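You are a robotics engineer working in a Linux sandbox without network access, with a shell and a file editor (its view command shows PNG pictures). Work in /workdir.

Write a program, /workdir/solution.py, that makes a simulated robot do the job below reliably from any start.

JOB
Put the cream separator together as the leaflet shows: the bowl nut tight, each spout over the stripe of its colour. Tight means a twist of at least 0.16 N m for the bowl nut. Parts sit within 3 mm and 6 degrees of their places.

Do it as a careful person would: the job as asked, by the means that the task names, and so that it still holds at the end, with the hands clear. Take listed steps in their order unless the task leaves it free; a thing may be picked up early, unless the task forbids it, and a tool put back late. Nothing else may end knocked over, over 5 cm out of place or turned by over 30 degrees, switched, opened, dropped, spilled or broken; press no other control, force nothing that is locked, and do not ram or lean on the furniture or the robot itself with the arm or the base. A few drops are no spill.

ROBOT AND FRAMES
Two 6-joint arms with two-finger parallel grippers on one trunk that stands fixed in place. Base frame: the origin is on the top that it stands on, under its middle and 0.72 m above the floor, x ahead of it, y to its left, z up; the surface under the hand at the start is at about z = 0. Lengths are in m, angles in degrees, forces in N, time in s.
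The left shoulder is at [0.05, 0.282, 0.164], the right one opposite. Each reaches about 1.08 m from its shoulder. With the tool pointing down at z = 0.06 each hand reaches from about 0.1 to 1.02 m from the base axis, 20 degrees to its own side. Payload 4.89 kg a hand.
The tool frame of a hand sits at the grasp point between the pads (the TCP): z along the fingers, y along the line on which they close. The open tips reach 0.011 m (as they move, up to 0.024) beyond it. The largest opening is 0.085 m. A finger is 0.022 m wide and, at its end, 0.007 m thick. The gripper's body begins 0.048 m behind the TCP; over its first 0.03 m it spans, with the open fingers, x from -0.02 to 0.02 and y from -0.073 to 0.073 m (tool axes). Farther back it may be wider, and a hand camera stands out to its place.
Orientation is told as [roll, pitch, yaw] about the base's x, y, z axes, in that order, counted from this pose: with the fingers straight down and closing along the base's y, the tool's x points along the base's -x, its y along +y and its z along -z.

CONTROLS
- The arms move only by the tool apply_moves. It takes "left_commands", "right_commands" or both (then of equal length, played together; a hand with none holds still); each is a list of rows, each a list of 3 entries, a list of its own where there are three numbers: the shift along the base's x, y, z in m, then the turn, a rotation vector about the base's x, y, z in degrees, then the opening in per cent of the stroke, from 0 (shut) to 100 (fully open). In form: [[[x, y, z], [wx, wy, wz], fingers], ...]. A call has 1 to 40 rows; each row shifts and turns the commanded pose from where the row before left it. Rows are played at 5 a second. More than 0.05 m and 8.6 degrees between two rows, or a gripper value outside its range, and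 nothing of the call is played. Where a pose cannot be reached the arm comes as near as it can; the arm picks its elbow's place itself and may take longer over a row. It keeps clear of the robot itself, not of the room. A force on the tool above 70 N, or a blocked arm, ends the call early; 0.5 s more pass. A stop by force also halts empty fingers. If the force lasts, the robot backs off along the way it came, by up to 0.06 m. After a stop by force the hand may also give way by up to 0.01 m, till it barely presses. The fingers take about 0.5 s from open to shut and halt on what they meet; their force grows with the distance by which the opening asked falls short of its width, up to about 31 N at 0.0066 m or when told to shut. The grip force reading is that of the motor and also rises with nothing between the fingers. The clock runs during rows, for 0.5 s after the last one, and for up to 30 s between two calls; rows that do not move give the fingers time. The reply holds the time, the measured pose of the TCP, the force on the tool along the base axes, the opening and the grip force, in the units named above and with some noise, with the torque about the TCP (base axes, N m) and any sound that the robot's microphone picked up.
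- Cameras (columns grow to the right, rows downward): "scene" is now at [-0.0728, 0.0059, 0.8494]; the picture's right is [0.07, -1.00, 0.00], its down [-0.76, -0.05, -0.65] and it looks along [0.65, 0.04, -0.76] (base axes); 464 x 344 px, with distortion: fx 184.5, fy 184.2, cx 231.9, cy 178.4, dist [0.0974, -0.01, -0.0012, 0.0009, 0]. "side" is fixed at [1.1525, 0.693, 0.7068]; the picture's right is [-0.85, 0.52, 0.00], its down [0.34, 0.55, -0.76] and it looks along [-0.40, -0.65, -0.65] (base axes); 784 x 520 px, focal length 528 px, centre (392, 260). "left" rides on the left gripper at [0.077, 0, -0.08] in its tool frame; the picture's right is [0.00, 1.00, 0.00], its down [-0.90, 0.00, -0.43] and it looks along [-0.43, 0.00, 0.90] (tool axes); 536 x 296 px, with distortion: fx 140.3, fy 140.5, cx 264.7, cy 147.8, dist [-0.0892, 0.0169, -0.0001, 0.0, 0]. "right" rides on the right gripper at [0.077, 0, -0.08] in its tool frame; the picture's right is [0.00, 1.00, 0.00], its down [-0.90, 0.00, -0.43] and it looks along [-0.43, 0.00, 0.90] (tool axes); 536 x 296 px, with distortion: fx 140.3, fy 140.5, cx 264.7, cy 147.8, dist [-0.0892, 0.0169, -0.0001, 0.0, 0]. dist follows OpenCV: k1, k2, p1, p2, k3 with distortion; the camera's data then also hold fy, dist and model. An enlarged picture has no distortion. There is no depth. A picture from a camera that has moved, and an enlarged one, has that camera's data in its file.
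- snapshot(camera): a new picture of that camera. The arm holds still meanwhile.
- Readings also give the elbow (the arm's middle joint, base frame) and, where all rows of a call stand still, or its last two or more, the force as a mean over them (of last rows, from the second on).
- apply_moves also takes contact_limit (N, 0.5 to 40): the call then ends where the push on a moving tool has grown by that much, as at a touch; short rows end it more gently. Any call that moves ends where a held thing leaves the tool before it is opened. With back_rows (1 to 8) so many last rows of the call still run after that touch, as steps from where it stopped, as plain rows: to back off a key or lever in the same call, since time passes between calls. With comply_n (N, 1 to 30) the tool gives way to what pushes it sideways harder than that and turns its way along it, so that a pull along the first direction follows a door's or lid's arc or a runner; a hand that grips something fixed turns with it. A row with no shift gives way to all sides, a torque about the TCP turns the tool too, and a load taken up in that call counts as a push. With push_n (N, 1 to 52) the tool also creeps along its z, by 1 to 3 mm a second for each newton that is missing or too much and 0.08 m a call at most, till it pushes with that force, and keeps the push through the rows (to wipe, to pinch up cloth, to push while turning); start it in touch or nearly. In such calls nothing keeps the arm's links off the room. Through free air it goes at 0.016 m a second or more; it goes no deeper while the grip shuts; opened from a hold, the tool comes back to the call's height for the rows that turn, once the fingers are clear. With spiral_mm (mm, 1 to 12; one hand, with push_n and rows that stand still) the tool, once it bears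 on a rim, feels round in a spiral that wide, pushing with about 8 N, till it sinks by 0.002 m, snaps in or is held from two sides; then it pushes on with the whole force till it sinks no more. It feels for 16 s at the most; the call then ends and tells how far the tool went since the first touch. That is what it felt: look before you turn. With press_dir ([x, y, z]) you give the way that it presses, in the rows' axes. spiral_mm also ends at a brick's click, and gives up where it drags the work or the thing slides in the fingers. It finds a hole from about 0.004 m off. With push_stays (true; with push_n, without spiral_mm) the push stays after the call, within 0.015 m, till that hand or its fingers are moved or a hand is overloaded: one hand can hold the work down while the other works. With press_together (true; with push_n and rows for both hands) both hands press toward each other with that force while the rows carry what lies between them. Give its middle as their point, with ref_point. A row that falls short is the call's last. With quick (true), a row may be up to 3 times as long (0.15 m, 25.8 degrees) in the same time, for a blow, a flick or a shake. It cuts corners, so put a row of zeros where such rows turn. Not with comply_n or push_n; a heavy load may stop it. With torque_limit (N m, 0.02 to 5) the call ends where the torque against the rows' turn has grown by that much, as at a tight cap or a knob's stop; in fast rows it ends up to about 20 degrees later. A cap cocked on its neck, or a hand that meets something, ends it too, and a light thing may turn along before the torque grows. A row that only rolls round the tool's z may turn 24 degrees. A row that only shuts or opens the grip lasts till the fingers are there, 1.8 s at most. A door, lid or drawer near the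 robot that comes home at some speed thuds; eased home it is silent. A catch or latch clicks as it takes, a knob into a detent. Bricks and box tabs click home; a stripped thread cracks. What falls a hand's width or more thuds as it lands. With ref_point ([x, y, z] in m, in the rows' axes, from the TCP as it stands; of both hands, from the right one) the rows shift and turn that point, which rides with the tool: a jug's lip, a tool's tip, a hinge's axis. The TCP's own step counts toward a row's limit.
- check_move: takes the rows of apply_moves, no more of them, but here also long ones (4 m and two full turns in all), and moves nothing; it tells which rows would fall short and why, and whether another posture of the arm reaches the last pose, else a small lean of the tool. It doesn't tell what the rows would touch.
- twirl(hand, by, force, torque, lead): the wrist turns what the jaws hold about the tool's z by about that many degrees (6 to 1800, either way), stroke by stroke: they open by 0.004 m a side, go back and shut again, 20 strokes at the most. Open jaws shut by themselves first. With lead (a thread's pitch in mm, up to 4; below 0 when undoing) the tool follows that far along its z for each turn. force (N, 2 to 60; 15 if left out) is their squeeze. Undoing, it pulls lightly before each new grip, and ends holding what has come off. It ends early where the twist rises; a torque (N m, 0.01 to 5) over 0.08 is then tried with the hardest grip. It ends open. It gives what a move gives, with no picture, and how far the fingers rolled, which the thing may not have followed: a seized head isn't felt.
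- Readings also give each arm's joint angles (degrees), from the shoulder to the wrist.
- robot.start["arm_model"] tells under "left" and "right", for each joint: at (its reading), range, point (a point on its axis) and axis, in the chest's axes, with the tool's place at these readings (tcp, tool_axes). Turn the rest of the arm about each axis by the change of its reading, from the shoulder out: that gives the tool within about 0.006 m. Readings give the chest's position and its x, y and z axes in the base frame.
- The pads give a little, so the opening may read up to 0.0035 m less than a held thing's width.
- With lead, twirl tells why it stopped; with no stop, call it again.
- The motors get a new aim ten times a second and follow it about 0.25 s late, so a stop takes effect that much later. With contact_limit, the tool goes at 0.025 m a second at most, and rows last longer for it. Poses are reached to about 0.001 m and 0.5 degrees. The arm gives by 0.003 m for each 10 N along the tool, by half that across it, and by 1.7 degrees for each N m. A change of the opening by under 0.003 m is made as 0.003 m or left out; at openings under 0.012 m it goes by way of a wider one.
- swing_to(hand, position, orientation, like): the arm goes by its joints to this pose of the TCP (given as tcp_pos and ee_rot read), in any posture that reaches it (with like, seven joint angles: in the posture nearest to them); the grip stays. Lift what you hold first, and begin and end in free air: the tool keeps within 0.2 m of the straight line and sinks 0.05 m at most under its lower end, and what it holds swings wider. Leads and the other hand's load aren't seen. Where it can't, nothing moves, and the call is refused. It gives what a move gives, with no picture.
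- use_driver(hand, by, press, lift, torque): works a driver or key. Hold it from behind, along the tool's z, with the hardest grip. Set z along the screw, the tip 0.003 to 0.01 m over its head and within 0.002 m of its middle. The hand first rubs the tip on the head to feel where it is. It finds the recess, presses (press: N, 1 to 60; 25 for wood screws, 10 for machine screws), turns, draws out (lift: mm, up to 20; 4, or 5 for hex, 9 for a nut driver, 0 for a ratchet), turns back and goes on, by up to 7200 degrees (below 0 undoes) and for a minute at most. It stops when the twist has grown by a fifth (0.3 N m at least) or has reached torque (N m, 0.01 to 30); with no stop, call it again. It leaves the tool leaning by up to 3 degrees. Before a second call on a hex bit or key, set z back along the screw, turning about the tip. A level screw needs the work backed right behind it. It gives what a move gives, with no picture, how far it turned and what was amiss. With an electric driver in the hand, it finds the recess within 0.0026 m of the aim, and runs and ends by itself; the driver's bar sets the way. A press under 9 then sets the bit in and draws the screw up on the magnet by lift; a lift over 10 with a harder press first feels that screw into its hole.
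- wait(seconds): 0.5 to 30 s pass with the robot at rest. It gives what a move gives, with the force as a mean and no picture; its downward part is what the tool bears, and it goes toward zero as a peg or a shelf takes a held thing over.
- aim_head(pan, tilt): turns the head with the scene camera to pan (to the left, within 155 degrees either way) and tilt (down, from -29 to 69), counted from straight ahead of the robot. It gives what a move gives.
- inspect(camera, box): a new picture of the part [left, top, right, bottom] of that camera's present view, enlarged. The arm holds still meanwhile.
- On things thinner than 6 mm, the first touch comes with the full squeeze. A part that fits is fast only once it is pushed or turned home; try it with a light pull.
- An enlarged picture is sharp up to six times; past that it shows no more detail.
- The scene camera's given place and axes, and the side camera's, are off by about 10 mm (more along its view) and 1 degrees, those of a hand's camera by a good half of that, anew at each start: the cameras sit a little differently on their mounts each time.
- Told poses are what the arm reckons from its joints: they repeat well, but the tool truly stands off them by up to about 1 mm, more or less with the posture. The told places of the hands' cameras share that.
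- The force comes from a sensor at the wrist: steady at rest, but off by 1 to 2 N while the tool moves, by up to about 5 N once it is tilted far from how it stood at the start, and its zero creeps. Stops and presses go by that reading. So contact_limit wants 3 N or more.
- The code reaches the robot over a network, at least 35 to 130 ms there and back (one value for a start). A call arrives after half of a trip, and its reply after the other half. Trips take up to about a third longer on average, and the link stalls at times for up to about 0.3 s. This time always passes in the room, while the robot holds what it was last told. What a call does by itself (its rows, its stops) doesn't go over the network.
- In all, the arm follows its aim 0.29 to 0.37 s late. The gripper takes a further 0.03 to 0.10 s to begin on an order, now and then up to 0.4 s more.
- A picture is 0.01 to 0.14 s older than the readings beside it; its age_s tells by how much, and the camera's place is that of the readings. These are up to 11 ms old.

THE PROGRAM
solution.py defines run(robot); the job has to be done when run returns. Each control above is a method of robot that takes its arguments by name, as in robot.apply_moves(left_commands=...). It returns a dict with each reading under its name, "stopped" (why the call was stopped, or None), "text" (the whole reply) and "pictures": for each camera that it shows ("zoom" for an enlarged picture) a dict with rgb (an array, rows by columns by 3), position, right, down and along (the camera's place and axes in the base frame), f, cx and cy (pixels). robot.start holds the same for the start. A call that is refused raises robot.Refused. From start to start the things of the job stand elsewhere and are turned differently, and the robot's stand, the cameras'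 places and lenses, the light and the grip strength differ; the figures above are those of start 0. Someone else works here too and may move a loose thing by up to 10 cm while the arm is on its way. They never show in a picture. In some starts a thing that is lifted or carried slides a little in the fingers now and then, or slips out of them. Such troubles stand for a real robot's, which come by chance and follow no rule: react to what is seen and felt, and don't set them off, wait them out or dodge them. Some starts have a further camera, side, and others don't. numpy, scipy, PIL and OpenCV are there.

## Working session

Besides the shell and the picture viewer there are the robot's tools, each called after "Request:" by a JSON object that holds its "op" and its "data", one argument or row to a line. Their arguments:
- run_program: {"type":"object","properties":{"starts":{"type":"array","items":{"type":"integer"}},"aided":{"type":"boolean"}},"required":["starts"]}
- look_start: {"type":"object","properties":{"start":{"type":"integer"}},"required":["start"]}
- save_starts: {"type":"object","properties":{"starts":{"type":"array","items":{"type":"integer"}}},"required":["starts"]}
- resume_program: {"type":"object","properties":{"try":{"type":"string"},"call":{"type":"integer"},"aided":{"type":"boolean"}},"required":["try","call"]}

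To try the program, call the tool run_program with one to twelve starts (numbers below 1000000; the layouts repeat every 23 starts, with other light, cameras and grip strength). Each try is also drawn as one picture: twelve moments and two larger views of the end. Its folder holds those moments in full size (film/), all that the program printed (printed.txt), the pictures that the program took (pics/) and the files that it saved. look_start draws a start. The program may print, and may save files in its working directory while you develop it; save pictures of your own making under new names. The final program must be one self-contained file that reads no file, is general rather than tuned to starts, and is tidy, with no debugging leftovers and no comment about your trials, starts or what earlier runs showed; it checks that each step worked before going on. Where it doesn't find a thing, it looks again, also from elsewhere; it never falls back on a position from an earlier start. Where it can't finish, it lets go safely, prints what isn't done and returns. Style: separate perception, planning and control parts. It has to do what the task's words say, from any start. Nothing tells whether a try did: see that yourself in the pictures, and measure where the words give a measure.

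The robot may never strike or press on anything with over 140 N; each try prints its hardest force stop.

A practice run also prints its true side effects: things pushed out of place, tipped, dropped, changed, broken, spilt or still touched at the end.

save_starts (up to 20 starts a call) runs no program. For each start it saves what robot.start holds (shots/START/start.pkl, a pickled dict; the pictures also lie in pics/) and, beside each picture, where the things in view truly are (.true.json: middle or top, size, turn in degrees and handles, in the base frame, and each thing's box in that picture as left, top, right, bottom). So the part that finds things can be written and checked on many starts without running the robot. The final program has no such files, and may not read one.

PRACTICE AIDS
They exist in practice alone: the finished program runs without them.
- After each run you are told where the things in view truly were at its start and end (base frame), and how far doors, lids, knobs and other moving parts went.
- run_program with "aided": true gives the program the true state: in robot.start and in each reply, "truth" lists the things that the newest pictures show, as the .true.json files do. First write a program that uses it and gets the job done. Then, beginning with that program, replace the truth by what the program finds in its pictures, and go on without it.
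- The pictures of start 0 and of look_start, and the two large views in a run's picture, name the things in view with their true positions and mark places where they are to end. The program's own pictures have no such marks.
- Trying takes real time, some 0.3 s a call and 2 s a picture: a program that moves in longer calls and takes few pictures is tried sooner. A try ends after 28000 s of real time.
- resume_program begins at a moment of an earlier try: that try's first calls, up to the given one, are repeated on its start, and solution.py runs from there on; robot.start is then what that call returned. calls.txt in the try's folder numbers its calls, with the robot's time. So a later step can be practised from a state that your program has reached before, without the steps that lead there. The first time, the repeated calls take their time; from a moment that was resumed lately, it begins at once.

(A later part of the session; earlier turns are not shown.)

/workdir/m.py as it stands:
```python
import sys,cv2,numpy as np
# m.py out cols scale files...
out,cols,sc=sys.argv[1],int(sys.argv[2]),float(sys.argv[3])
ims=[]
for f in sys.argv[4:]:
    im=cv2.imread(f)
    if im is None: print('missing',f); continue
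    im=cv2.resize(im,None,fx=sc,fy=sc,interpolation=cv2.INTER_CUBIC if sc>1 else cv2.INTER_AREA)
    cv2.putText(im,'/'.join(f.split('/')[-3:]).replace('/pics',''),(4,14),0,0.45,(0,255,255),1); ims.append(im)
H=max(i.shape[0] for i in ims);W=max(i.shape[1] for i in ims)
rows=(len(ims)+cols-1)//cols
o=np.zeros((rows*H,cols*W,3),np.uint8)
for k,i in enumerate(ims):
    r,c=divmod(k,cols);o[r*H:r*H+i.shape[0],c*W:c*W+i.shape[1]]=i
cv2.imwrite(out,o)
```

View /workdir/tmp/a.png

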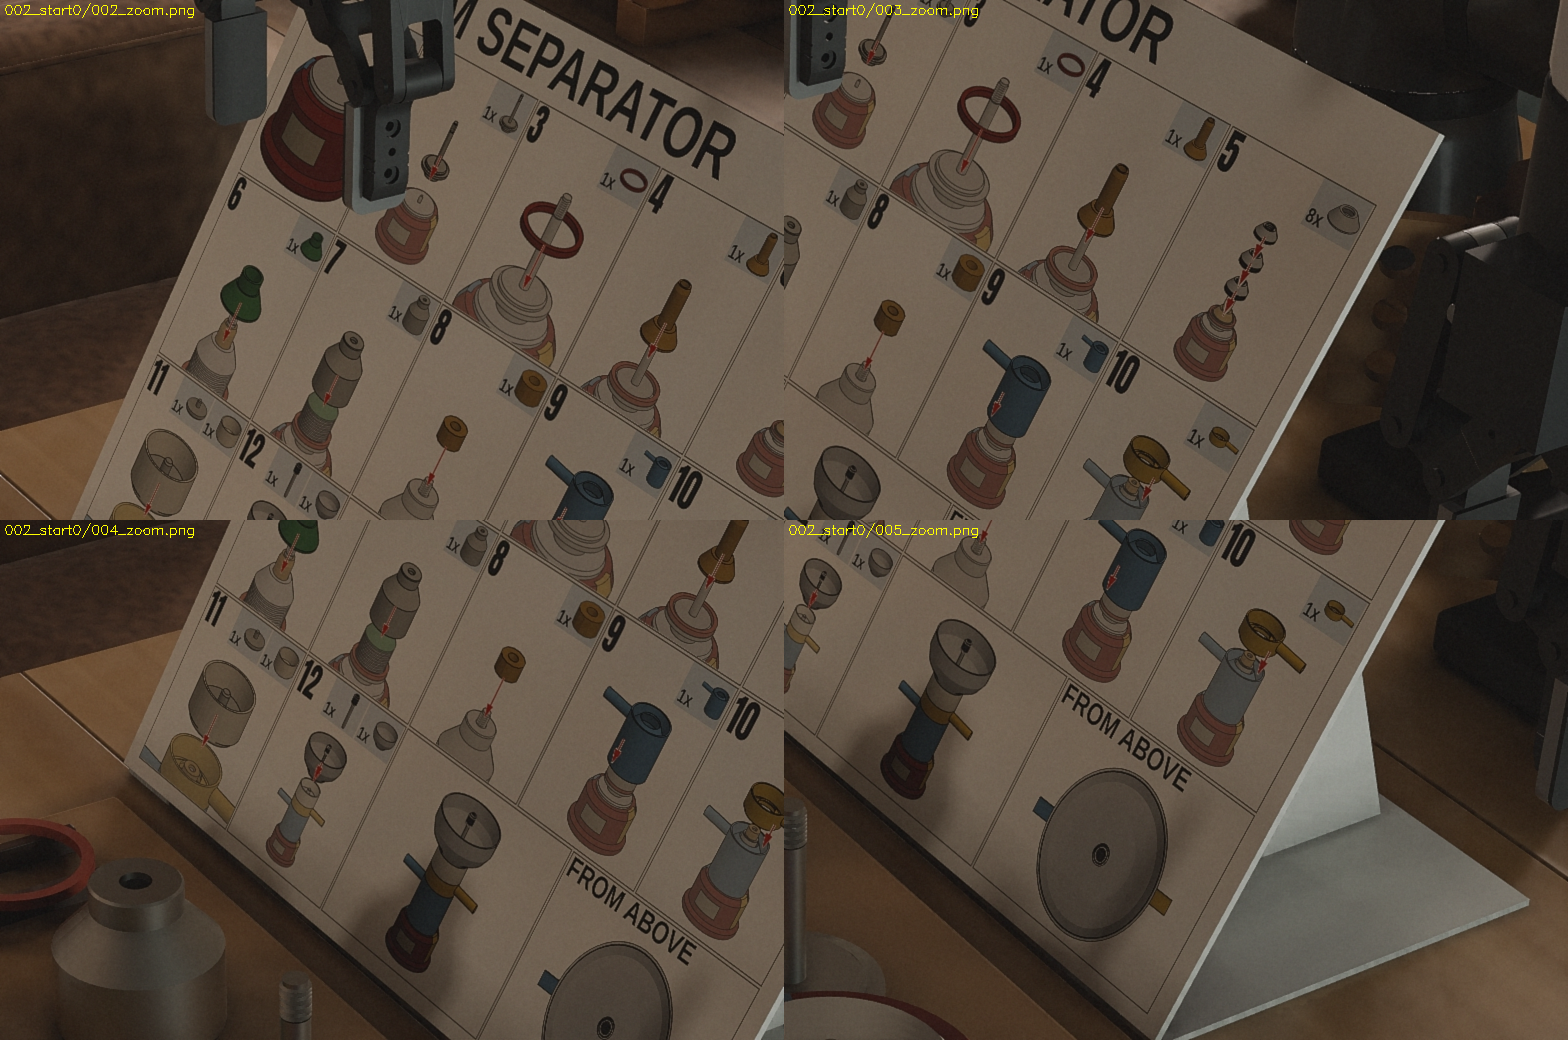

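View /workdir/tmp/b.png

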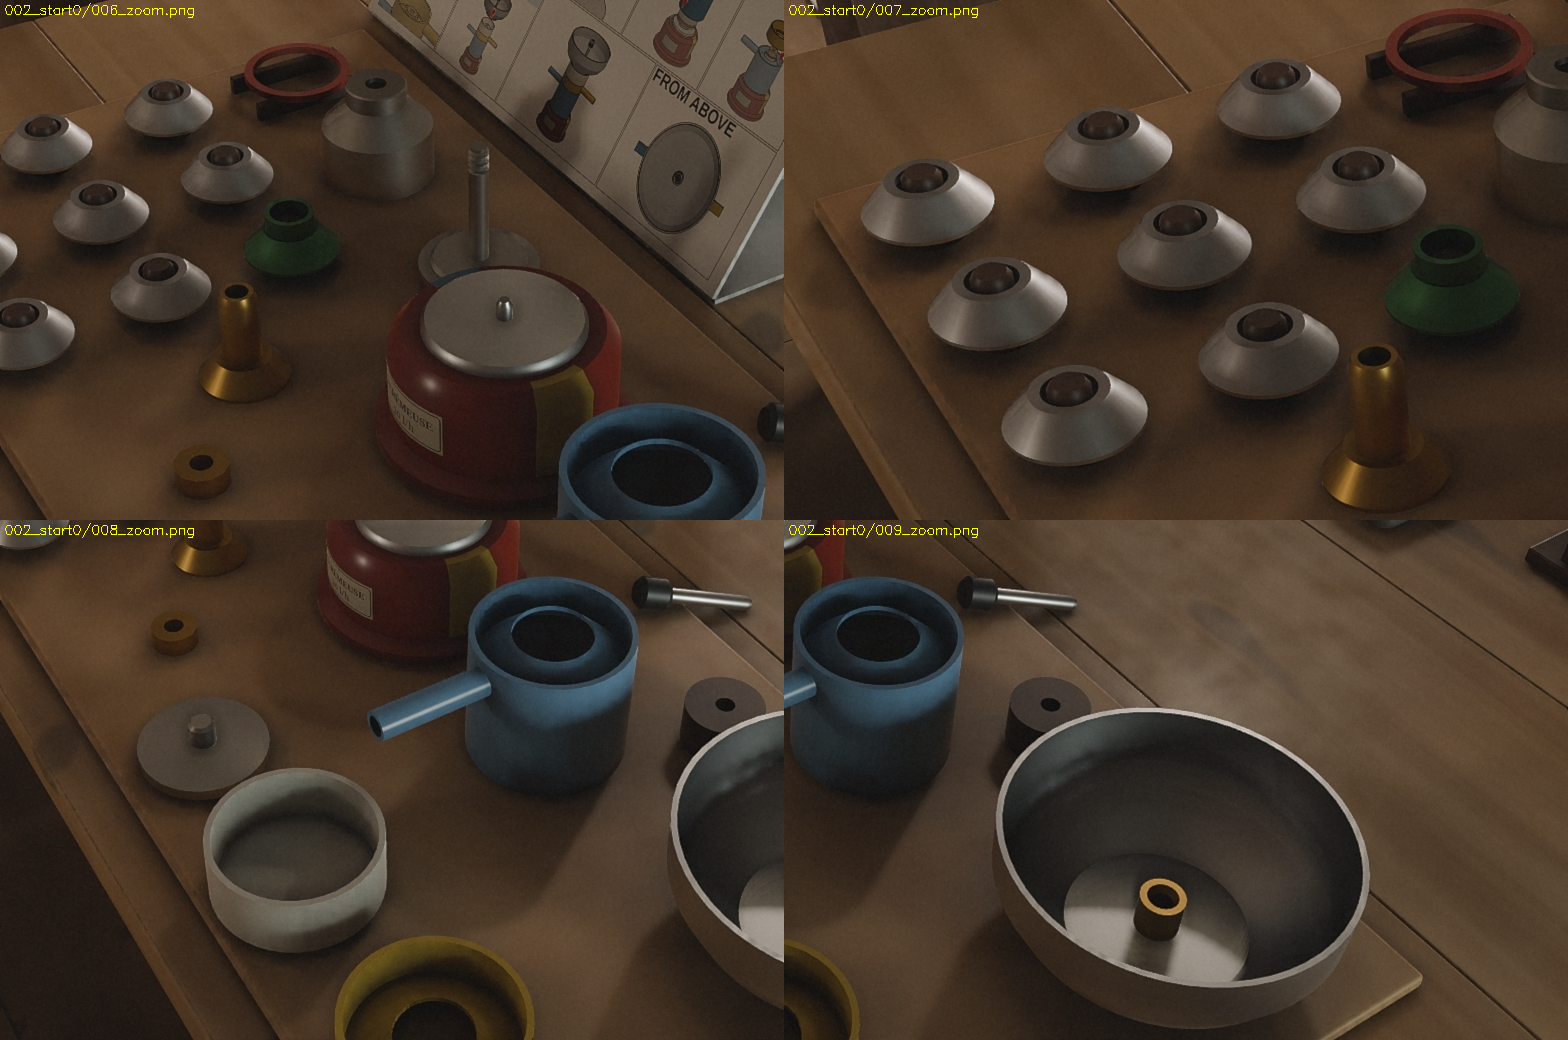

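```bash
cd /workdir; python3 -c "
import json,glob,collections
T=collections.defaultdict(list)
for s in [0,1,2,3,4,5]+list(range(7,20)):
    seen={}
    for c in ['side','scene','left','right']:
        try: d=json.load(open(f'shots/{s}/pics/000_{c}.true.json'))
        except: print('no',s,c); continue
        for t in d['things']:
            seen[(t['name'],tuple(t['centre']))]=t
    for k,t in seen.items(): T[k[0]].append((s,t))
for n,l in T.items():
    print(n,len(l))
    for s,t in l:
        if n=='cone disc' and s>1: continue
        print('  ',s,t['centre'],t['size'],t['yaw'],t['tilt'],t['foot_top_z'],[ (k,t[k]) for k in t if k not in ('name','centre','size','yaw','tilt','foot_top_z','box')] or '')
"
```

```text
bowl foot 19
   0 [0.664, -0.132, 0.058] [0.072, 0.072, 0.096] -93.0 0 [0.01, 0.106] 
   1 [0.701, -0.36, 0.058] [0.072, 0.072, 0.096] 90.0 0 [0.01, 0.106] 
   2 [0.651, -0.261, 0.058] [0.072, 0.072, 0.096] 90.0 0 [0.01, 0.106] 
   3 [0.651, -0.211, 0.058] [0.072, 0.072, 0.096] 90.0 0 [0.01, 0.106] 
   4 [0.651, -0.26, 0.058] [0.072, 0.072, 0.096] 90.0 0 [0.01, 0.106] 
   5 [0.651, -0.211, 0.058] [0.072, 0.072, 0.096] 90.0 0 [0.01, 0.106] 
   7 [0.651, -0.211, 0.058] [0.072, 0.072, 0.096] 90.0 0 [0.01, 0.106] 
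   8 [0.651, -0.211, 0.058] [0.072, 0.072, 0.096] 90.0 0 [0.01, 0.106] 
   9 [0.701, -0.361, 0.058] [0.072, 0.072, 0.096] 90.0 0 [0.01, 0.106] 
   10 [0.651, -0.261, 0.058] [0.072, 0.072, 0.096] 90.0 0 [0.01, 0.106] 
   11 [0.651, -0.261, 0.058] [0.072, 0.072, 0.096] 90.0 0 [0.01, 0.106] 
   12 [0.614, -0.234, 0.058] [0.072, 0.072, 0.096] -3.0 0 [0.01, 0.106] 
   13 [0.651, -0.161, 0.058] [0.072, 0.072, 0.096] 90.0 0 [0.01, 0.106] 
   14 [0.651, -0.261, 0.058] [0.072, 0.072, 0.096] 90.0 0 [0.01, 0.106] 
   15 [0.701, -0.361, 0.058] [0.072, 0.072, 0.096] 90.0 0 [0.01, 0.106] 
   16 [0.718, -0.344, 0.058] [0.072, 0.072, 0.096] 90.0 0 [0.01, 0.106] 
   17 [0.655, -0.303, 0.058] [0.072, 0.072, 0.096] 59.0 0 [0.01, 0.106] 
   18 [0.701, -0.361, 0.058] [0.072, 0.072, 0.096] 90.0 0 [0.01, 0.106] 
   19 [0.701, -0.361, 0.058] [0.072, 0.072, 0.096] 90.0 0 [0.01, 0.106] 
brass distributor 19
   0 [0.822, -0.125, 0.039] [0.052, 0.052, 0.058] -15.0 0 [0.01, 0.068] 
   1 [0.963, -0.299, 0.039] [0.052, 0.052, 0.058] 48.0 0 [0.01, 0.068] 
   2 [0.906, -0.226, 0.039] [0.052, 0.052, 0.058] 90.0 0 [0.01, 0.068] 
   3 [0.854, -0.177, 0.039] [0.052, 0.052, 0.058] -105.0 0 [0.01, 0.068] 
   4 [0.844, -0.141, 0.039] [0.052, 0.052, 0.058] 164.0 0 [0.01, 0.068] 
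   5 [0.906, -0.176, 0.039] [0.052, 0.052, 0.058] 90.0 0 [0.01, 0.068] 
   7 [0.906, -0.176, 0.039] [0.052, 0.052, 0.058] 90.0 0 [0.01, 0.068] 
   8 [0.88, -0.169, 0.039] [0.052, 0.052, 0.058] -27.0 0 [0.01, 0.068] 
   9 [0.955, -0.309, 0.039] [0.052, 0.052, 0.058] -99.0 0 [0.01, 0.068] 
   10 [0.848, -0.224, 0.039] [0.052, 0.052, 0.058] 112.0 0 [0.01, 0.068] 
   11 [0.838, -0.188, 0.039] [0.052, 0.052, 0.058] 101.0 0 [0.01, 0.068] 
   12 [0.859, -0.215, 0.039] [0.052, 0.052, 0.058] -2.0 0 [0.01, 0.068] 
   13 [0.817, -0.132, 0.039] [0.052, 0.052, 0.058] -84.0 0 [0.01, 0.068] 
   14 [0.906, -0.226, 0.039] [0.052, 0.052, 0.058] 90.0 0 [0.01, 0.068] 
   15 [0.926, -0.332, 0.039] [0.052, 0.052, 0.058] 163.0 0 [0.01, 0.068] 
   16 [0.902, -0.315, 0.039] [0.052, 0.052, 0.058] -13.0 0 [0.01, 0.068] 
   17 [0.84, -0.249, 0.039] [0.052, 0.052, 0.058] -152.0 0 [0.01, 0.068] 
   18 [0.894, -0.326, 0.039] [0.052, 0.052, 0.058] -166.0 0 [0.01, 0.068] 
   19 [0.952, -0.317, 0.039] [0.052, 0.052, 0.058] 178.0 0 [0.01, 0.068] 
cone disc 152
   0 [0.921, -0.386, 0.03] [0.058, 0.058, 0.016] 90.0 0 [0.022, 0.038] 
   0 [0.921, -0.296, 0.03] [0.058, 0.058, 0.016] 90.0 0 [0.022, 0.038] 
   0 [0.921, -0.206, 0.03] [0.058, 0.058, 0.016] 90.0 0 [0.022, 0.038] 
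   0 [0.836, -0.386, 0.03] [0.058, 0.058, 0.016] 90.0 0 [0.022, 0.038] 
   0 [0.836, -0.296, 0.03] [0.058, 0.058, 0.016] 90.0 0 [0.022, 0.038] 
   0 [0.836, -0.206, 0.03] [0.058, 0.058, 0.016] 90.0 0 [0.022, 0.038] 
   0 [0.751, -0.386, 0.03] [0.058, 0.058, 0.016] 90.0 0 [0.022, 0.038] 
   0 [0.751, -0.296, 0.03] [0.058, 0.058, 0.016] 90.0 0 [0.022, 0.038] 
   1 [0.971, -0.585, 0.03] [0.058, 0.058, 0.016] 90.0 0 [0.022, 0.038] 
   1 [0.971, -0.495, 0.03] [0.058, 0.058, 0.016] 90.0 0 [0.022, 0.038] 
   1 [0.971, -0.405, 0.03] [0.058, 0.058, 0.016] 90.0 0 [0.022, 0.038] 
   1 [0.886, -0.585, 0.03] [0.058, 0.058, 0.016] 90.0 0 [0.022, 0.038] 
   1 [0.886, -0.495, 0.03] [0.058, 0.058, 0.016] 90.0 0 [0.022, 0.038] 
   1 [0.886, -0.405, 0.03] [0.058, 0.058, 0.016] 90.0 0 [0.022, 0.038] 
   1 [0.801, -0.585, 0.03] [0.058, 0.058, 0.016] 90.0 0 [0.022, 0.038] 
   1 [0.801, -0.495, 0.03] [0.058, 0.058, 0.016] 90.0 0 [0.022, 0.038] 
rubber ring 19
   0 [0.656, -0.386, 0.025] [0.071, 0.071, 0.005] 90.0 0 [0.022, 0.027] 
   1 [0.706, -0.585, 0.025] [0.071, 0.071, 0.005] 90.0 0 [0.022, 0.027] 
   2 [0.656, -0.486, 0.025] [0.071, 0.071, 0.005] 90.0 0 [0.022, 0.027] 
   3 [0.656, -0.435, 0.025] [0.071, 0.071, 0.005] 90.0 0 [0.022, 0.027] 
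   4 [0.656, -0.485, 0.025] [0.071, 0.071, 0.005] 90.0 0 [0.022, 0.027] 
   5 [0.656, -0.435, 0.025] [0.071, 0.071, 0.005] 90.0 0 [0.022, 0.027] 
   7 [0.656, -0.435, 0.025] [0.071, 0.071, 0.005] 90.0 0 [0.022, 0.027] 
   8 [0.656, -0.436, 0.025] [0.071, 0.071, 0.005] 90.0 0 [0.022, 0.027] 
   9 [0.706, -0.586, 0.025] [0.071, 0.071, 0.005] 90.0 0 [0.022, 0.027] 
   10 [0.656, -0.485, 0.025] [0.071, 0.071, 0.005] 90.0 0 [0.022, 0.027] 
   11 [0.656, -0.486, 0.025] [0.071, 0.071, 0.005] 90.0 0 [0.022, 0.027] 
   12 [0.606, -0.486, 0.025] [0.071, 0.071, 0.005] 90.0 0 [0.022, 0.027] 
   13 [0.656, -0.385, 0.025] [0.071, 0.071, 0.005] 90.0 0 [0.022, 0.027] 
   14 [0.656, -0.485, 0.025] [0.071, 0.071, 0.005] 90.0 0 [0.022, 0.027] 
   15 [0.706, -0.586, 0.025] [0.071, 0.071, 0.005] 90.0 0 [0.022, 0.027] 
   16 [0.706, -0.585, 0.025] [0.071, 0.071, 0.005] 90.0 0 [0.022, 0.027] 
   17 [0.656, -0.536, 0.025] [0.071, 0.071, 0.005] 90.0 0 [0.022, 0.027] 
   18 [0.706, -0.586, 0.025] [0.071, 0.071, 0.005] 90.0 0 [0.022, 0.027] 
   19 [0.706, -0.586, 0.025] [0.071, 0.071, 0.005] 90.0 0 [0.022, 0.027] 
bowl hood 19
   0 [0.656, -0.271, 0.042] [0.071, 0.071, 0.064] 90.0 0 [0.01, 0.074] 
   1 [0.721, -0.478, 0.042] [0.071, 0.071, 0.064] -87.0 0 [0.01, 0.074] 
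   2 [0.656, -0.371, 0.042] [0.071, 0.071, 0.064] 90.0 0 [0.01, 0.074] 
   3 [0.658, -0.303, 0.042] [0.071, 0.071, 0.064] 103.0 0 [0.01, 0.074] 
   4 [0.656, -0.37, 0.042] [0.071, 0.071, 0.064] 90.0 0 [0.01, 0.074] 
   5 [0.656, -0.321, 0.042] [0.071, 0.071, 0.064] 90.0 0 [0.01, 0.074] 
   7 [0.656, -0.321, 0.042] [0.071, 0.071, 0.064] 90.0 0 [0.01, 0.074] 
   8 [0.656, -0.321, 0.042] [0.071, 0.071, 0.064] 90.0 0 [0.01, 0.074] 
   9 [0.706, -0.471, 0.042] [0.071, 0.071, 0.064] 90.0 0 [0.01, 0.074] 
   10 [0.648, -0.387, 0.042] [0.071, 0.071, 0.064] -148.0 0 [0.01, 0.074] 
   11 [0.668, -0.369, 0.042] [0.071, 0.071, 0.064] -170.0 0 [0.01, 0.074] 
   12 [0.612, -0.37, 0.042] [0.071, 0.071, 0.064] 90.0 0 [0.01, 0.074] 
   13 [0.656, -0.271, 0.042] [0.071, 0.071, 0.064] 90.0 0 [0.01, 0.074] 
   14 [0.656, -0.371, 0.042] [0.071, 0.071, 0.064] 90.0 0 [0.01, 0.074] 
   15 [0.711, -0.459, 0.042] [0.071, 0.071, 0.064] -171.0 0 [0.01, 0.074] 
   16 [0.706, -0.471, 0.042] [0.071, 0.071, 0.064] 90.0 0 [0.01, 0.074] 
   17 [0.656, -0.421, 0.042] [0.071, 0.071, 0.064] 90.0 0 [0.01, 0.074] 
   18 [0.716, -0.459, 0.042] [0.071, 0.071, 0.064] 173.0 0 [0.01, 0.074] 
   19 [0.706, -0.487, 0.042] [0.071, 0.071, 0.064] -42.0 0 [0.01, 0.074] 
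milk tank 19
   0 [0.681, 0.34, 0.05] [0.184, 0.184, 0.08] 68.0 0 [0.01, 0.09] 
   1 [0.701, 0.205, 0.05] [0.184, 0.184, 0.08] -116.0 0 [0.01, 0.09] 
   2 [0.721, 0.234, 0.05] [0.184, 0.184, 0.08] 90.0 0 [0.01, 0.09] 
   3 [0.689, 0.373, 0.05] [0.184, 0.184, 0.08] -84.0 0 [0.01, 0.09] 
   4 [0.708, 0.309, 0.05] [0.184, 0.184, 0.08] 95.0 0 [0.01, 0.09] 
   5 [0.652, 0.339, 0.05] [0.184, 0.184, 0.08] -161.0 0 [0.01, 0.09] 
   7 [0.693, 0.378, 0.05] [0.184, 0.184, 0.08] 5.0 0 [0.01, 0.09] 
   8 [0.654, 0.316, 0.05] [0.184, 0.184, 0.08] -141.0 0 [0.01, 0.09] 
   9 [0.712, 0.203, 0.05] [0.184, 0.184, 0.08] -78.0 0 [0.01, 0.09] 
   10 [0.711, 0.322, 0.05] [0.184, 0.184, 0.08] 123.0 0 [0.01, 0.09] 
   11 [0.709, 0.293, 0.05] [0.184, 0.184, 0.08] 6.0 0 [0.01, 0.09] 
   12 [0.671, 0.234, 0.05] [0.184, 0.184, 0.08] 90.0 0 [0.01, 0.09] 
   13 [0.71, 0.43, 0.05] [0.184, 0.184, 0.08] 168.0 0 [0.01, 0.09] 
   14 [0.741, 0.315, 0.05] [0.184, 0.184, 0.08] -85.0 0 [0.01, 0.09] 
   15 [0.737, 0.153, 0.05] [0.184, 0.184, 0.08] -87.0 0 [0.01, 0.09] 
   16 [0.714, 0.195, 0.05] [0.184, 0.184, 0.08] -91.0 0 [0.01, 0.09] 
   17 [0.665, 0.246, 0.05] [0.184, 0.184, 0.08] -16.0 0 [0.01, 0.09] 
   18 [0.724, 0.129, 0.05] [0.184, 0.184, 0.08] -19.0 0 [0.01, 0.09] 
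   19 [0.709, 0.183, 0.05] [0.184, 0.184, 0.08] 171.0 0 [0.01, 0.09] 
green top cone 19
   0 [0.751, -0.206, 0.036] [0.058, 0.058, 0.027] 90.0 0 [0.022, 0.049] 
   1 [0.801, -0.405, 0.036] [0.058, 0.058, 0.027] 90.0 0 [0.022, 0.049] 
   2 [0.751, -0.306, 0.036] [0.058, 0.058, 0.027] 90.0 0 [0.022, 0.049] 
   3 [0.751, -0.255, 0.036] [0.058, 0.058, 0.027] 90.0 0 [0.022, 0.049] 
   4 [0.751, -0.305, 0.036] [0.058, 0.058, 0.027] 90.0 0 [0.022, 0.049] 
   5 [0.751, -0.255, 0.036] [0.058, 0.058, 0.027] 90.0 0 [0.022, 0.049] 
   7 [0.751, -0.255, 0.036] [0.058, 0.058, 0.027] 90.0 0 [0.022, 0.049] 
   8 [0.751, -0.256, 0.036] [0.058, 0.058, 0.027] 90.0 0 [0.022, 0.049] 
   9 [0.801, -0.406, 0.036] [0.058, 0.058, 0.027] 90.0 0 [0.022, 0.049] 
   10 [0.751, -0.305, 0.036] [0.058, 0.058, 0.027] 90.0 0 [0.022, 0.049] 
   11 [0.751, -0.305, 0.036] [0.058, 0.058, 0.027] 90.0 0 [0.022, 0.049] 
   12 [0.701, -0.306, 0.036] [0.058, 0.058, 0.027] 90.0 0 [0.022, 0.049] 
   13 [0.751, -0.205, 0.036] [0.058, 0.058, 0.027] 90.0 0 [0.022, 0.049] 
   14 [0.751, -0.305, 0.036] [0.058, 0.058, 0.027] 90.0 0 [0.022, 0.049] 
   15 [0.801, -0.406, 0.036] [0.058, 0.058, 0.027] 90.0 0 [0.022, 0.049] 
   16 [0.801, -0.405, 0.036] [0.058, 0.058, 0.027] 90.0 0 [0.022, 0.049] 
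   17 [0.751, -0.356, 0.036] [0.058, 0.058, 0.027] 90.0 0 [0.022, 0.049] 
   18 [0.801, -0.406, 0.036] [0.058, 0.058, 0.027] 90.0 0 [0.022, 0.049] 
   19 [0.801, -0.406, 0.036] [0.058, 0.058, 0.027] 90.0 0 [0.022, 0.049] 
blue milk spout 19
   0 [0.76, 0.139, 0.053] [0.166, 0.097, 0.086] 0.0 0 [0.01, 0.096] 
   1 [0.81, -0.061, 0.053] [0.166, 0.097, 0.086] 0.0 0 [0.01, 0.096] 
   2 [0.76, 0.039, 0.053] [0.166, 0.097, 0.086] 0.0 0 [0.01, 0.096] 
   3 [0.76, 0.089, 0.053] [0.166, 0.097, 0.086] 0.0 0 [0.01, 0.096] 
   4 [0.761, 0.039, 0.053] [0.166, 0.097, 0.086] 0.0 0 [0.01, 0.096] 
   5 [0.76, 0.089, 0.053] [0.166, 0.097, 0.086] 0.0 0 [0.01, 0.096] 
   7 [0.76, 0.089, 0.053] [0.166, 0.097, 0.086] 0.0 0 [0.01, 0.096] 
   8 [0.76, 0.089, 0.053] [0.166, 0.097, 0.086] 0.0 0 [0.01, 0.096] 
   9 [0.787, -0.027, 0.053] [0.166, 0.097, 0.086] 14.0 0 [0.01, 0.096] 
   10 [0.698, 0.044, 0.053] [0.166, 0.097, 0.086] -168.0 0 [0.01, 0.096] 
   11 [0.75, 0.048, 0.053] [0.166, 0.097, 0.086] 168.0 0 [0.01, 0.096] 
   12 [0.711, 0.039, 0.053] [0.166, 0.097, 0.086] 0.0 0 [0.01, 0.096] 
   13 [0.76, 0.139, 0.053] [0.166, 0.097, 0.086] 0.0 0 [0.01, 0.096] 
   14 [0.679, 0.141, 0.053] [0.166, 0.097, 0.086] 169.0 0 [0.01, 0.096] 
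   15 [0.81, -0.061, 0.053] [0.166, 0.097, 0.086] 0.0 0 [0.01, 0.096] 
   16 [0.81, -0.061, 0.053] [0.166, 0.097, 0.086] 0.0 0 [0.01, 0.096] 
   17 [0.76, -0.011, 0.053] [0.166, 0.097, 0.086] 0.0 0 [0.01, 0.096] 
   18 [0.81, -0.061, 0.053] [0.166, 0.097, 0.086] 0.0 0 [0.01, 0.096] 
   19 [0.81, -0.061, 0.053] [0.166, 0.097, 0.086] 0.0 0 [0.01, 0.096] 
tap stopper 19
   0 [0.571, 0.088, 0.015] [0.022, 0.022, 0.083] 72.0 75 [-0.009, 0.038] 
   1 [0.616, -0.017, 0.014] [0.022, 0.022, 0.083] 149.0 94 [-0.005, 0.032] 
   2 [0.589, 0.157, 0.017] [0.022, 0.022, 0.083] 112.0 81 [0.0, 0.035] 
   3 [0.597, 0.204, 0.018] [0.022, 0.022, 0.083] 50.0 83 [0.0, 0.036] 
   4 [0.604, 0.035, 0.019] [0.022, 0.022, 0.083] -129.0 84 [0.004, 0.034] 
   5 [0.573, 0.186, 0.015] [0.022, 0.022, 0.083] 129.0 75 [-0.009, 0.038] 
   7 [0.6, -0.096, 0.018] [0.022, 0.022, 0.083] 127.0 84 [0.003, 0.034] 
   8 [0.554, 0.07, 0.009] [0.022, 0.022, 0.083] -4.0 84 [-0.011, 0.028] 
   9 [0.662, -0.15, 0.019] [0.022, 0.022, 0.083] -171.0 84 [0.004, 0.034] 
   10 [0.579, 0.151, 0.016] [0.022, 0.022, 0.083] 76.0 77 [-0.006, 0.037] 
   11 [0.592, -0.007, 0.019] [0.022, 0.022, 0.083] -31.0 84 [0.004, 0.034] 
   12 [0.547, 0.111, 0.019] [0.022, 0.022, 0.083] -171.0 84 [0.002, 0.035] 
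   13 [0.537, 0.03, 0.042] [0.022, 0.022, 0.083] -133.0 0 [0.0, 0.083] 
   14 [0.573, 0.022, 0.015] [0.022, 0.022, 0.083] 140.0 75 [-0.009, 0.038] 
   15 [0.653, -0.202, 0.018] [0.022, 0.022, 0.083] 130.0 84 [0.001, 0.036] 
   16 [0.644, -0.078, 0.019] [0.022, 0.022, 0.083] 169.0 84 [0.004, 0.034] 
   17 [0.575, 0.097, 0.015] [0.022, 0.022, 0.083] -138.0 96 [-0.005, 0.035] 
   18 [0.687, -0.067, 0.019] [0.022, 0.022, 0.083] 60.0 84 [0.004, 0.034] 
   19 [0.65, -0.071, 0.018] [0.022, 0.022, 0.083] 124.0 84 [0.003, 0.034] 
```

View /workdir/runs/002_start0/film.png

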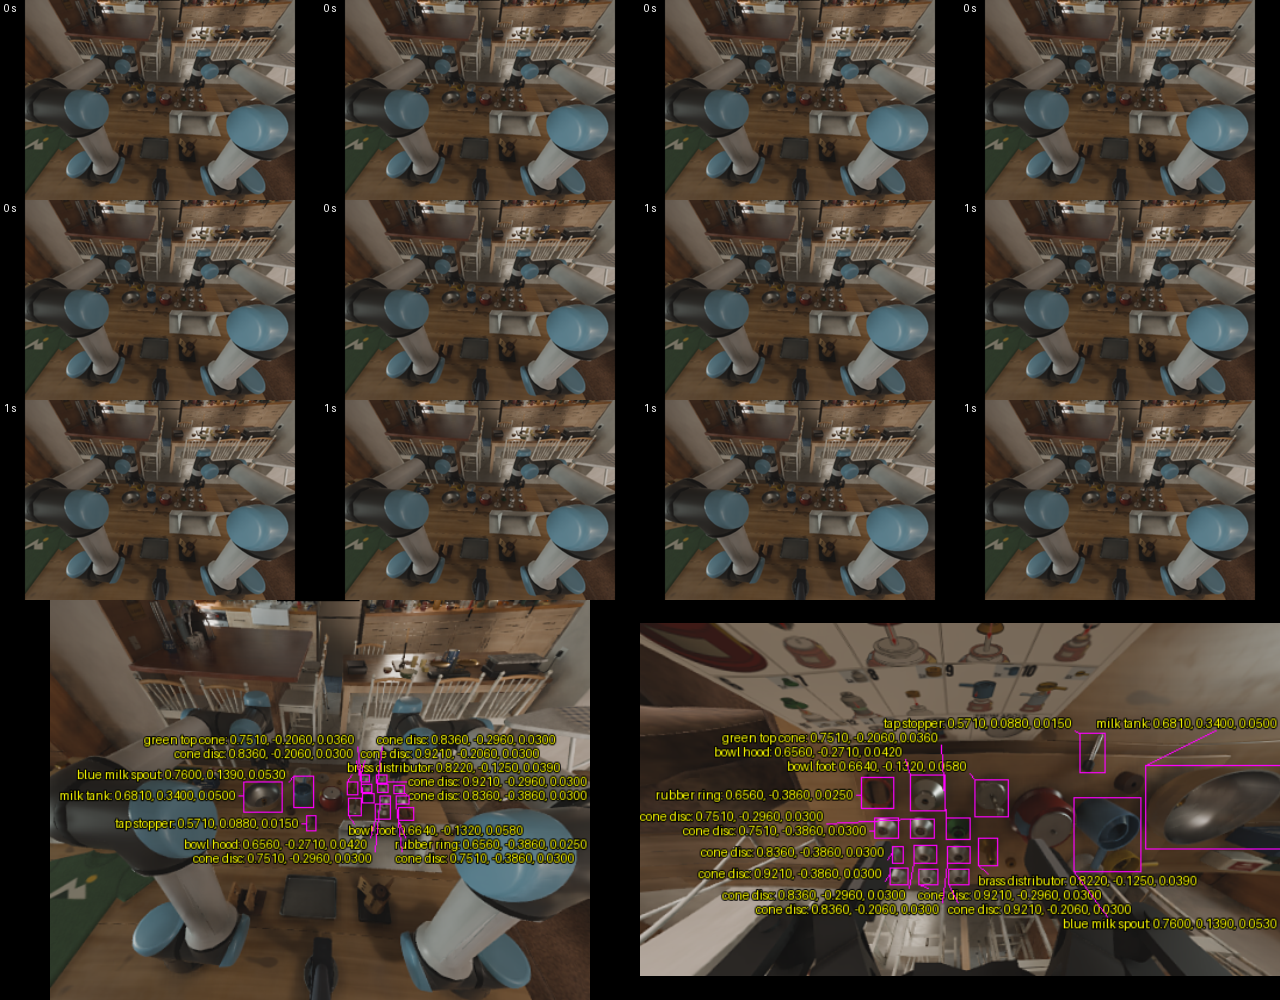

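```bash
cd /workdir; python3 m.py tmp/a.png 2 1 shots/{8,9,10,11,12,13}/pics/000_side.png; python3 m.py tmp/b.png 2 1 shots/{14,15,16,17,18,19}/pics/000_side.png; python3 -c "
import pickle,numpy as np
for s in [0,1,2,3,4,5]+list(range(7,20)):
    d=pickle.load(open(f'shots/{s}/start.pkl','rb'))
    p=d['pictures']
    print(s,d['left_tcp_pos'],d['right_tcp_pos'],d['left_ee_rot'],d['right_ee_rot'],d['chest position'],d['head pan, tilt'],p['scene']['position'],p['scene']['f'],p['scene']['rgb'].shape,p['left']['f'],p['right']['f'],p['left']['rgb'].shape,p['left'].get('dist'), d['arm_model']['left']['point'][0],d['arm_model']['right']['point'][0])
"
```

```text
0 [0.6198, 0.2447, 0.2837] [0.5896, -0.2105, 0.2922] [0.0, 0.0, 0.0] [0.0, -0.1, 0.0] [0.0002, -0.0001, 0.1639] [3.9, 49.4] [-0.0728  0.0059  0.8494] 184.5 (344, 464, 3) 140.3 140.3 (296, 536, 3) [-0.0892  0.0169 -0.0001  0.      0.    ] [0.06, 0.42, 0.0] [0.06, -0.42, 0.0]
1 [0.4648, 0.0986, 0.3561] [0.608, -0.4637, 0.3477] [0.0, 0.1, 0.1] [0.0, 0.0, 0.0] [0.0001, 0.0, 0.1638] [-4.8, 44.9] [-0.0683 -0.0078  0.8565] 174.4 (344, 464, 3) 140.3 140.3 (296, 536, 3) [-0.0892  0.0169 -0.0001  0.      0.    ] [0.06, 0.42, 0.0] [0.06, -0.42, 0.0]
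2 [0.5406, 0.1488, 0.3448] [0.4663, -0.3119, 0.32] [-0.1, 0.0, 0.0] [0.0, 0.0, 0.0] [0.0, 0.0002, 0.164] [-17.6, 39.2] [-0.0673 -0.0294  0.866 ] 164.9 (344, 464, 3) 140.3 140.3 (296, 536, 3) [-0.0892  0.0169 -0.0001  0.      0.    ] [0.06, 0.42, 0.0] [0.06, -0.42, 0.0]
3 [0.5423, 0.1433, 0.3463] [0.5091, -0.2362, 0.3724] [0.0, 0.0, 0.1] [0.0, 0.0, 0.0] [0.0002, -0.0001, 0.1641] [-3.3, 47.8] [-0.071  -0.0051  0.8519] 166.2 (344, 464, 3) 140.3 140.3 (296, 536, 3) [-0.0892  0.0169 -0.0001  0.      0.    ] [0.06, 0.42, 0.0] [0.06, -0.42, 0.0]
4 [0.5377, 0.1604, 0.3278] [0.57, -0.2851, 0.3708] [0.0, -0.1, 0.0] [0.1, -0.1, 0.0] [-0.0, -0.0001, 0.1642] [-0.3, 45.8] [-6.88e-02 -4.00e-04  8.55e-01] 236.3 (344, 464, 3) 140.3 140.3 (296, 536, 3) [-0.0892  0.0169 -0.0001  0.      0.    ] [0.06, 0.42, 0.0] [0.06, -0.42, 0.0]
5 [0.5709, 0.1987, 0.3095] [0.482, -0.2869, 0.3792] [0.0, 0.0, 0.0] [0.0, 0.0, -0.1] [-0.0001, -0.0001, 0.1639] [0.8, 46.1] [-0.0691  0.0013  0.8546] 168.6 (344, 464, 3) 140.3 140.3 (296, 536, 3) [-0.0892  0.0169 -0.0001  0.      0.    ] [0.06, 0.42, 0.0] [0.06, -0.42, 0.0]
7 [0.5223, 0.2056, 0.3655] [0.6085, -0.3331, 0.2785] [0.0, 0.0, 0.1] [0.0, 0.0, 0.0] [-0.0, -0.0001, 0.1642] [5.0, 49.2] [-0.0727  0.0077  0.8499] 234.2 (344, 464, 3) 140.3 140.3 (296, 536, 3) [-0.0892  0.0169 -0.0001  0.      0.    ] [0.06, 0.42, 0.0] [0.06, -0.42, 0.0]
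8 [0.5451, 0.1332, 0.3398] [0.4939, -0.2641, 0.3321] [0.0, 0.0, 0.0] [0.1, -0.1, 0.0] [0.0001, -0.0, 0.164] [-2.9, 47.8] [-0.0709 -0.0046  0.852 ] 197.9 (344, 464, 3) 140.3 140.3 (296, 536, 3) [-0.0892  0.0169 -0.0001  0.      0.    ] [0.06, 0.42, 0.0] [0.06, -0.42, 0.0]
9 [0.5597, 0.0418, 0.3398] [0.4943, -0.4171, 0.3575] [0.0, 0.0, 0.0] [0.0, 0.0, 0.1] [0.0002, -0.0001, 0.1641] [-6.9, 45.1] [-0.0688 -0.011   0.8562] 178.6 (344, 464, 3) 140.3 140.3 (296, 536, 3) [-0.0892  0.0169 -0.0001  0.      0.    ] [0.06, 0.42, 0.0] [0.06, -0.42, 0.0]
10 [0.4646, 0.0975, 0.3734] [0.4486, -0.3373, 0.3783] [0.0, 0.0, 0.0] [0.0, 0.0, 0.0] [-0.0003, -0.0001, 0.1639] [0.2, 46.4] [-6.950e-02  3.000e-04  8.541e-01] 168.7 (344, 464, 3) 140.3 140.3 (296, 536, 3) [-0.0892  0.0169 -0.0001  0.      0.    ] [0.06, 0.42, 0.0] [0.06, -0.42, 0.0]
11 [0.4663, 0.0907, 0.3729] [0.5463, -0.3159, 0.2761] [0.0, 0.0, 0.0] [0.0, 0.1, 0.0] [-0.0, 0.0001, 0.164] [-9.5, 38.8] [-0.0637 -0.0161  0.8667] 182.5 (344, 464, 3) 140.3 140.3 (296, 536, 3) [-0.0892  0.0169 -0.0001  0.      0.    ] [0.06, 0.42, 0.0] [0.06, -0.42, 0.0]
12 [0.5566, 0.0702, 0.3751] [0.6167, -0.3379, 0.3293] [0.0, 0.0, 0.0] [0.0, 0.0, 0.1] [0.0001, 0.0001, 0.164] [-2.6, 46.9] [-0.07   -0.0041  0.8533] 198.6 (344, 464, 3) 140.3 140.3 (296, 536, 3) [-0.0892  0.0169 -0.0001  0.      0.    ] [0.06, 0.42, 0.0] [0.06, -0.42, 0.0]
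13 [0.5909, 0.211, 0.2787] [0.5769, -0.2943, 0.3862] [-0.2, 0.0, 0.1] [0.0, -0.1, 0.0] [0.0001, 0.0, 0.1641] [4.0, 46.1] [-0.0693  0.0064  0.8547] 199.9 (344, 464, 3) 140.3 140.3 (296, 536, 3) [-0.0892  0.0169 -0.0001  0.      0.    ] [0.06, 0.42, 0.0] [0.06, -0.42, 0.0]
14 [0.5392, 0.154, 0.3784] [0.3889, -0.2719, 0.3206] [0.0, 0.1, 0.0] [0.2, 0.1, -0.1] [-0.0, 0.0001, 0.1638] [-3.3, 46.9] [-0.0701 -0.0051  0.8533] 192.4 (344, 464, 3) 140.3 140.3 (296, 536, 3) [-0.0892  0.0169 -0.0001  0.      0.    ] [0.06, 0.42, 0.0] [0.06, -0.42, 0.0]
15 [0.56, 0.0304, 0.3502] [0.5787, -0.512, 0.3723] [0.0, 0.0, 0.0] [0.0, 0.0, 0.0] [0.0001, -0.0, 0.1639] [-8.3, 45.4] [-0.0693 -0.0132  0.8557] 197.3 (344, 464, 3) 140.3 140.3 (296, 536, 3) [-0.0892  0.0169 -0.0001  0.      0.    ] [0.06, 0.42, 0.0] [0.06, -0.42, 0.0]
16 [0.5477, 0.1216, 0.3573] [0.5058, -0.3863, 0.3268] [0.0, 0.0, 0.0] [-0.1, -0.1, 0.1] [0.0001, -0.0001, 0.1639] [-14.7, 56.0] [-0.083  -0.0202  0.8399] 202.7 (344, 464, 3) 140.3 140.3 (296, 536, 3) [-0.0892  0.0169 -0.0001  0.      0.    ] [0.06, 0.42, 0.0] [0.06, -0.42, 0.0]
17 [0.5517, 0.1029, 0.2883] [0.4787, -0.2913, 0.3753] [0.0, -0.1, 0.0] [0.0, 0.0, 0.1] [-0.0001, -0.0, 0.164] [-4.8, 46.9] [-0.0703 -0.0076  0.8534] 211.2 (344, 464, 3) 140.3 140.3 (296, 536, 3) [-0.0892  0.0169 -0.0001  0.      0.    ] [0.06, 0.42, 0.0] [0.06, -0.42, 0.0]
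18 [0.5584, 0.0573, 0.35] [0.535, -0.4223, 0.2868] [0.0, 0.0, 0.0] [0.0, 0.0, 0.0] [-0.0, 0.0001, 0.1642] [-9.0, 45.8] [-0.07   -0.0143  0.855 ] 195.1 (344, 464, 3) 140.3 140.3 (296, 536, 3) [-0.0892  0.0169 -0.0001  0.      0.    ] [0.06, 0.42, 0.0] [0.06, -0.42, 0.0]
19 [0.5597, 0.039, 0.3124] [0.4698, -0.363, 0.3649] [0.0, 0.0, 0.0] [0.0, -0.1, 0.0] [-0.0, -0.0, 0.164] [-6.9, 44.9] [-0.0685 -0.011   0.8566] 217.3 (344, 464, 3) 140.3 140.3 (296, 536, 3) [-0.0892  0.0169 -0.0001  0.      0.    ] [0.06, 0.42, 0.0] [0.06, -0.42, 0.0]
```

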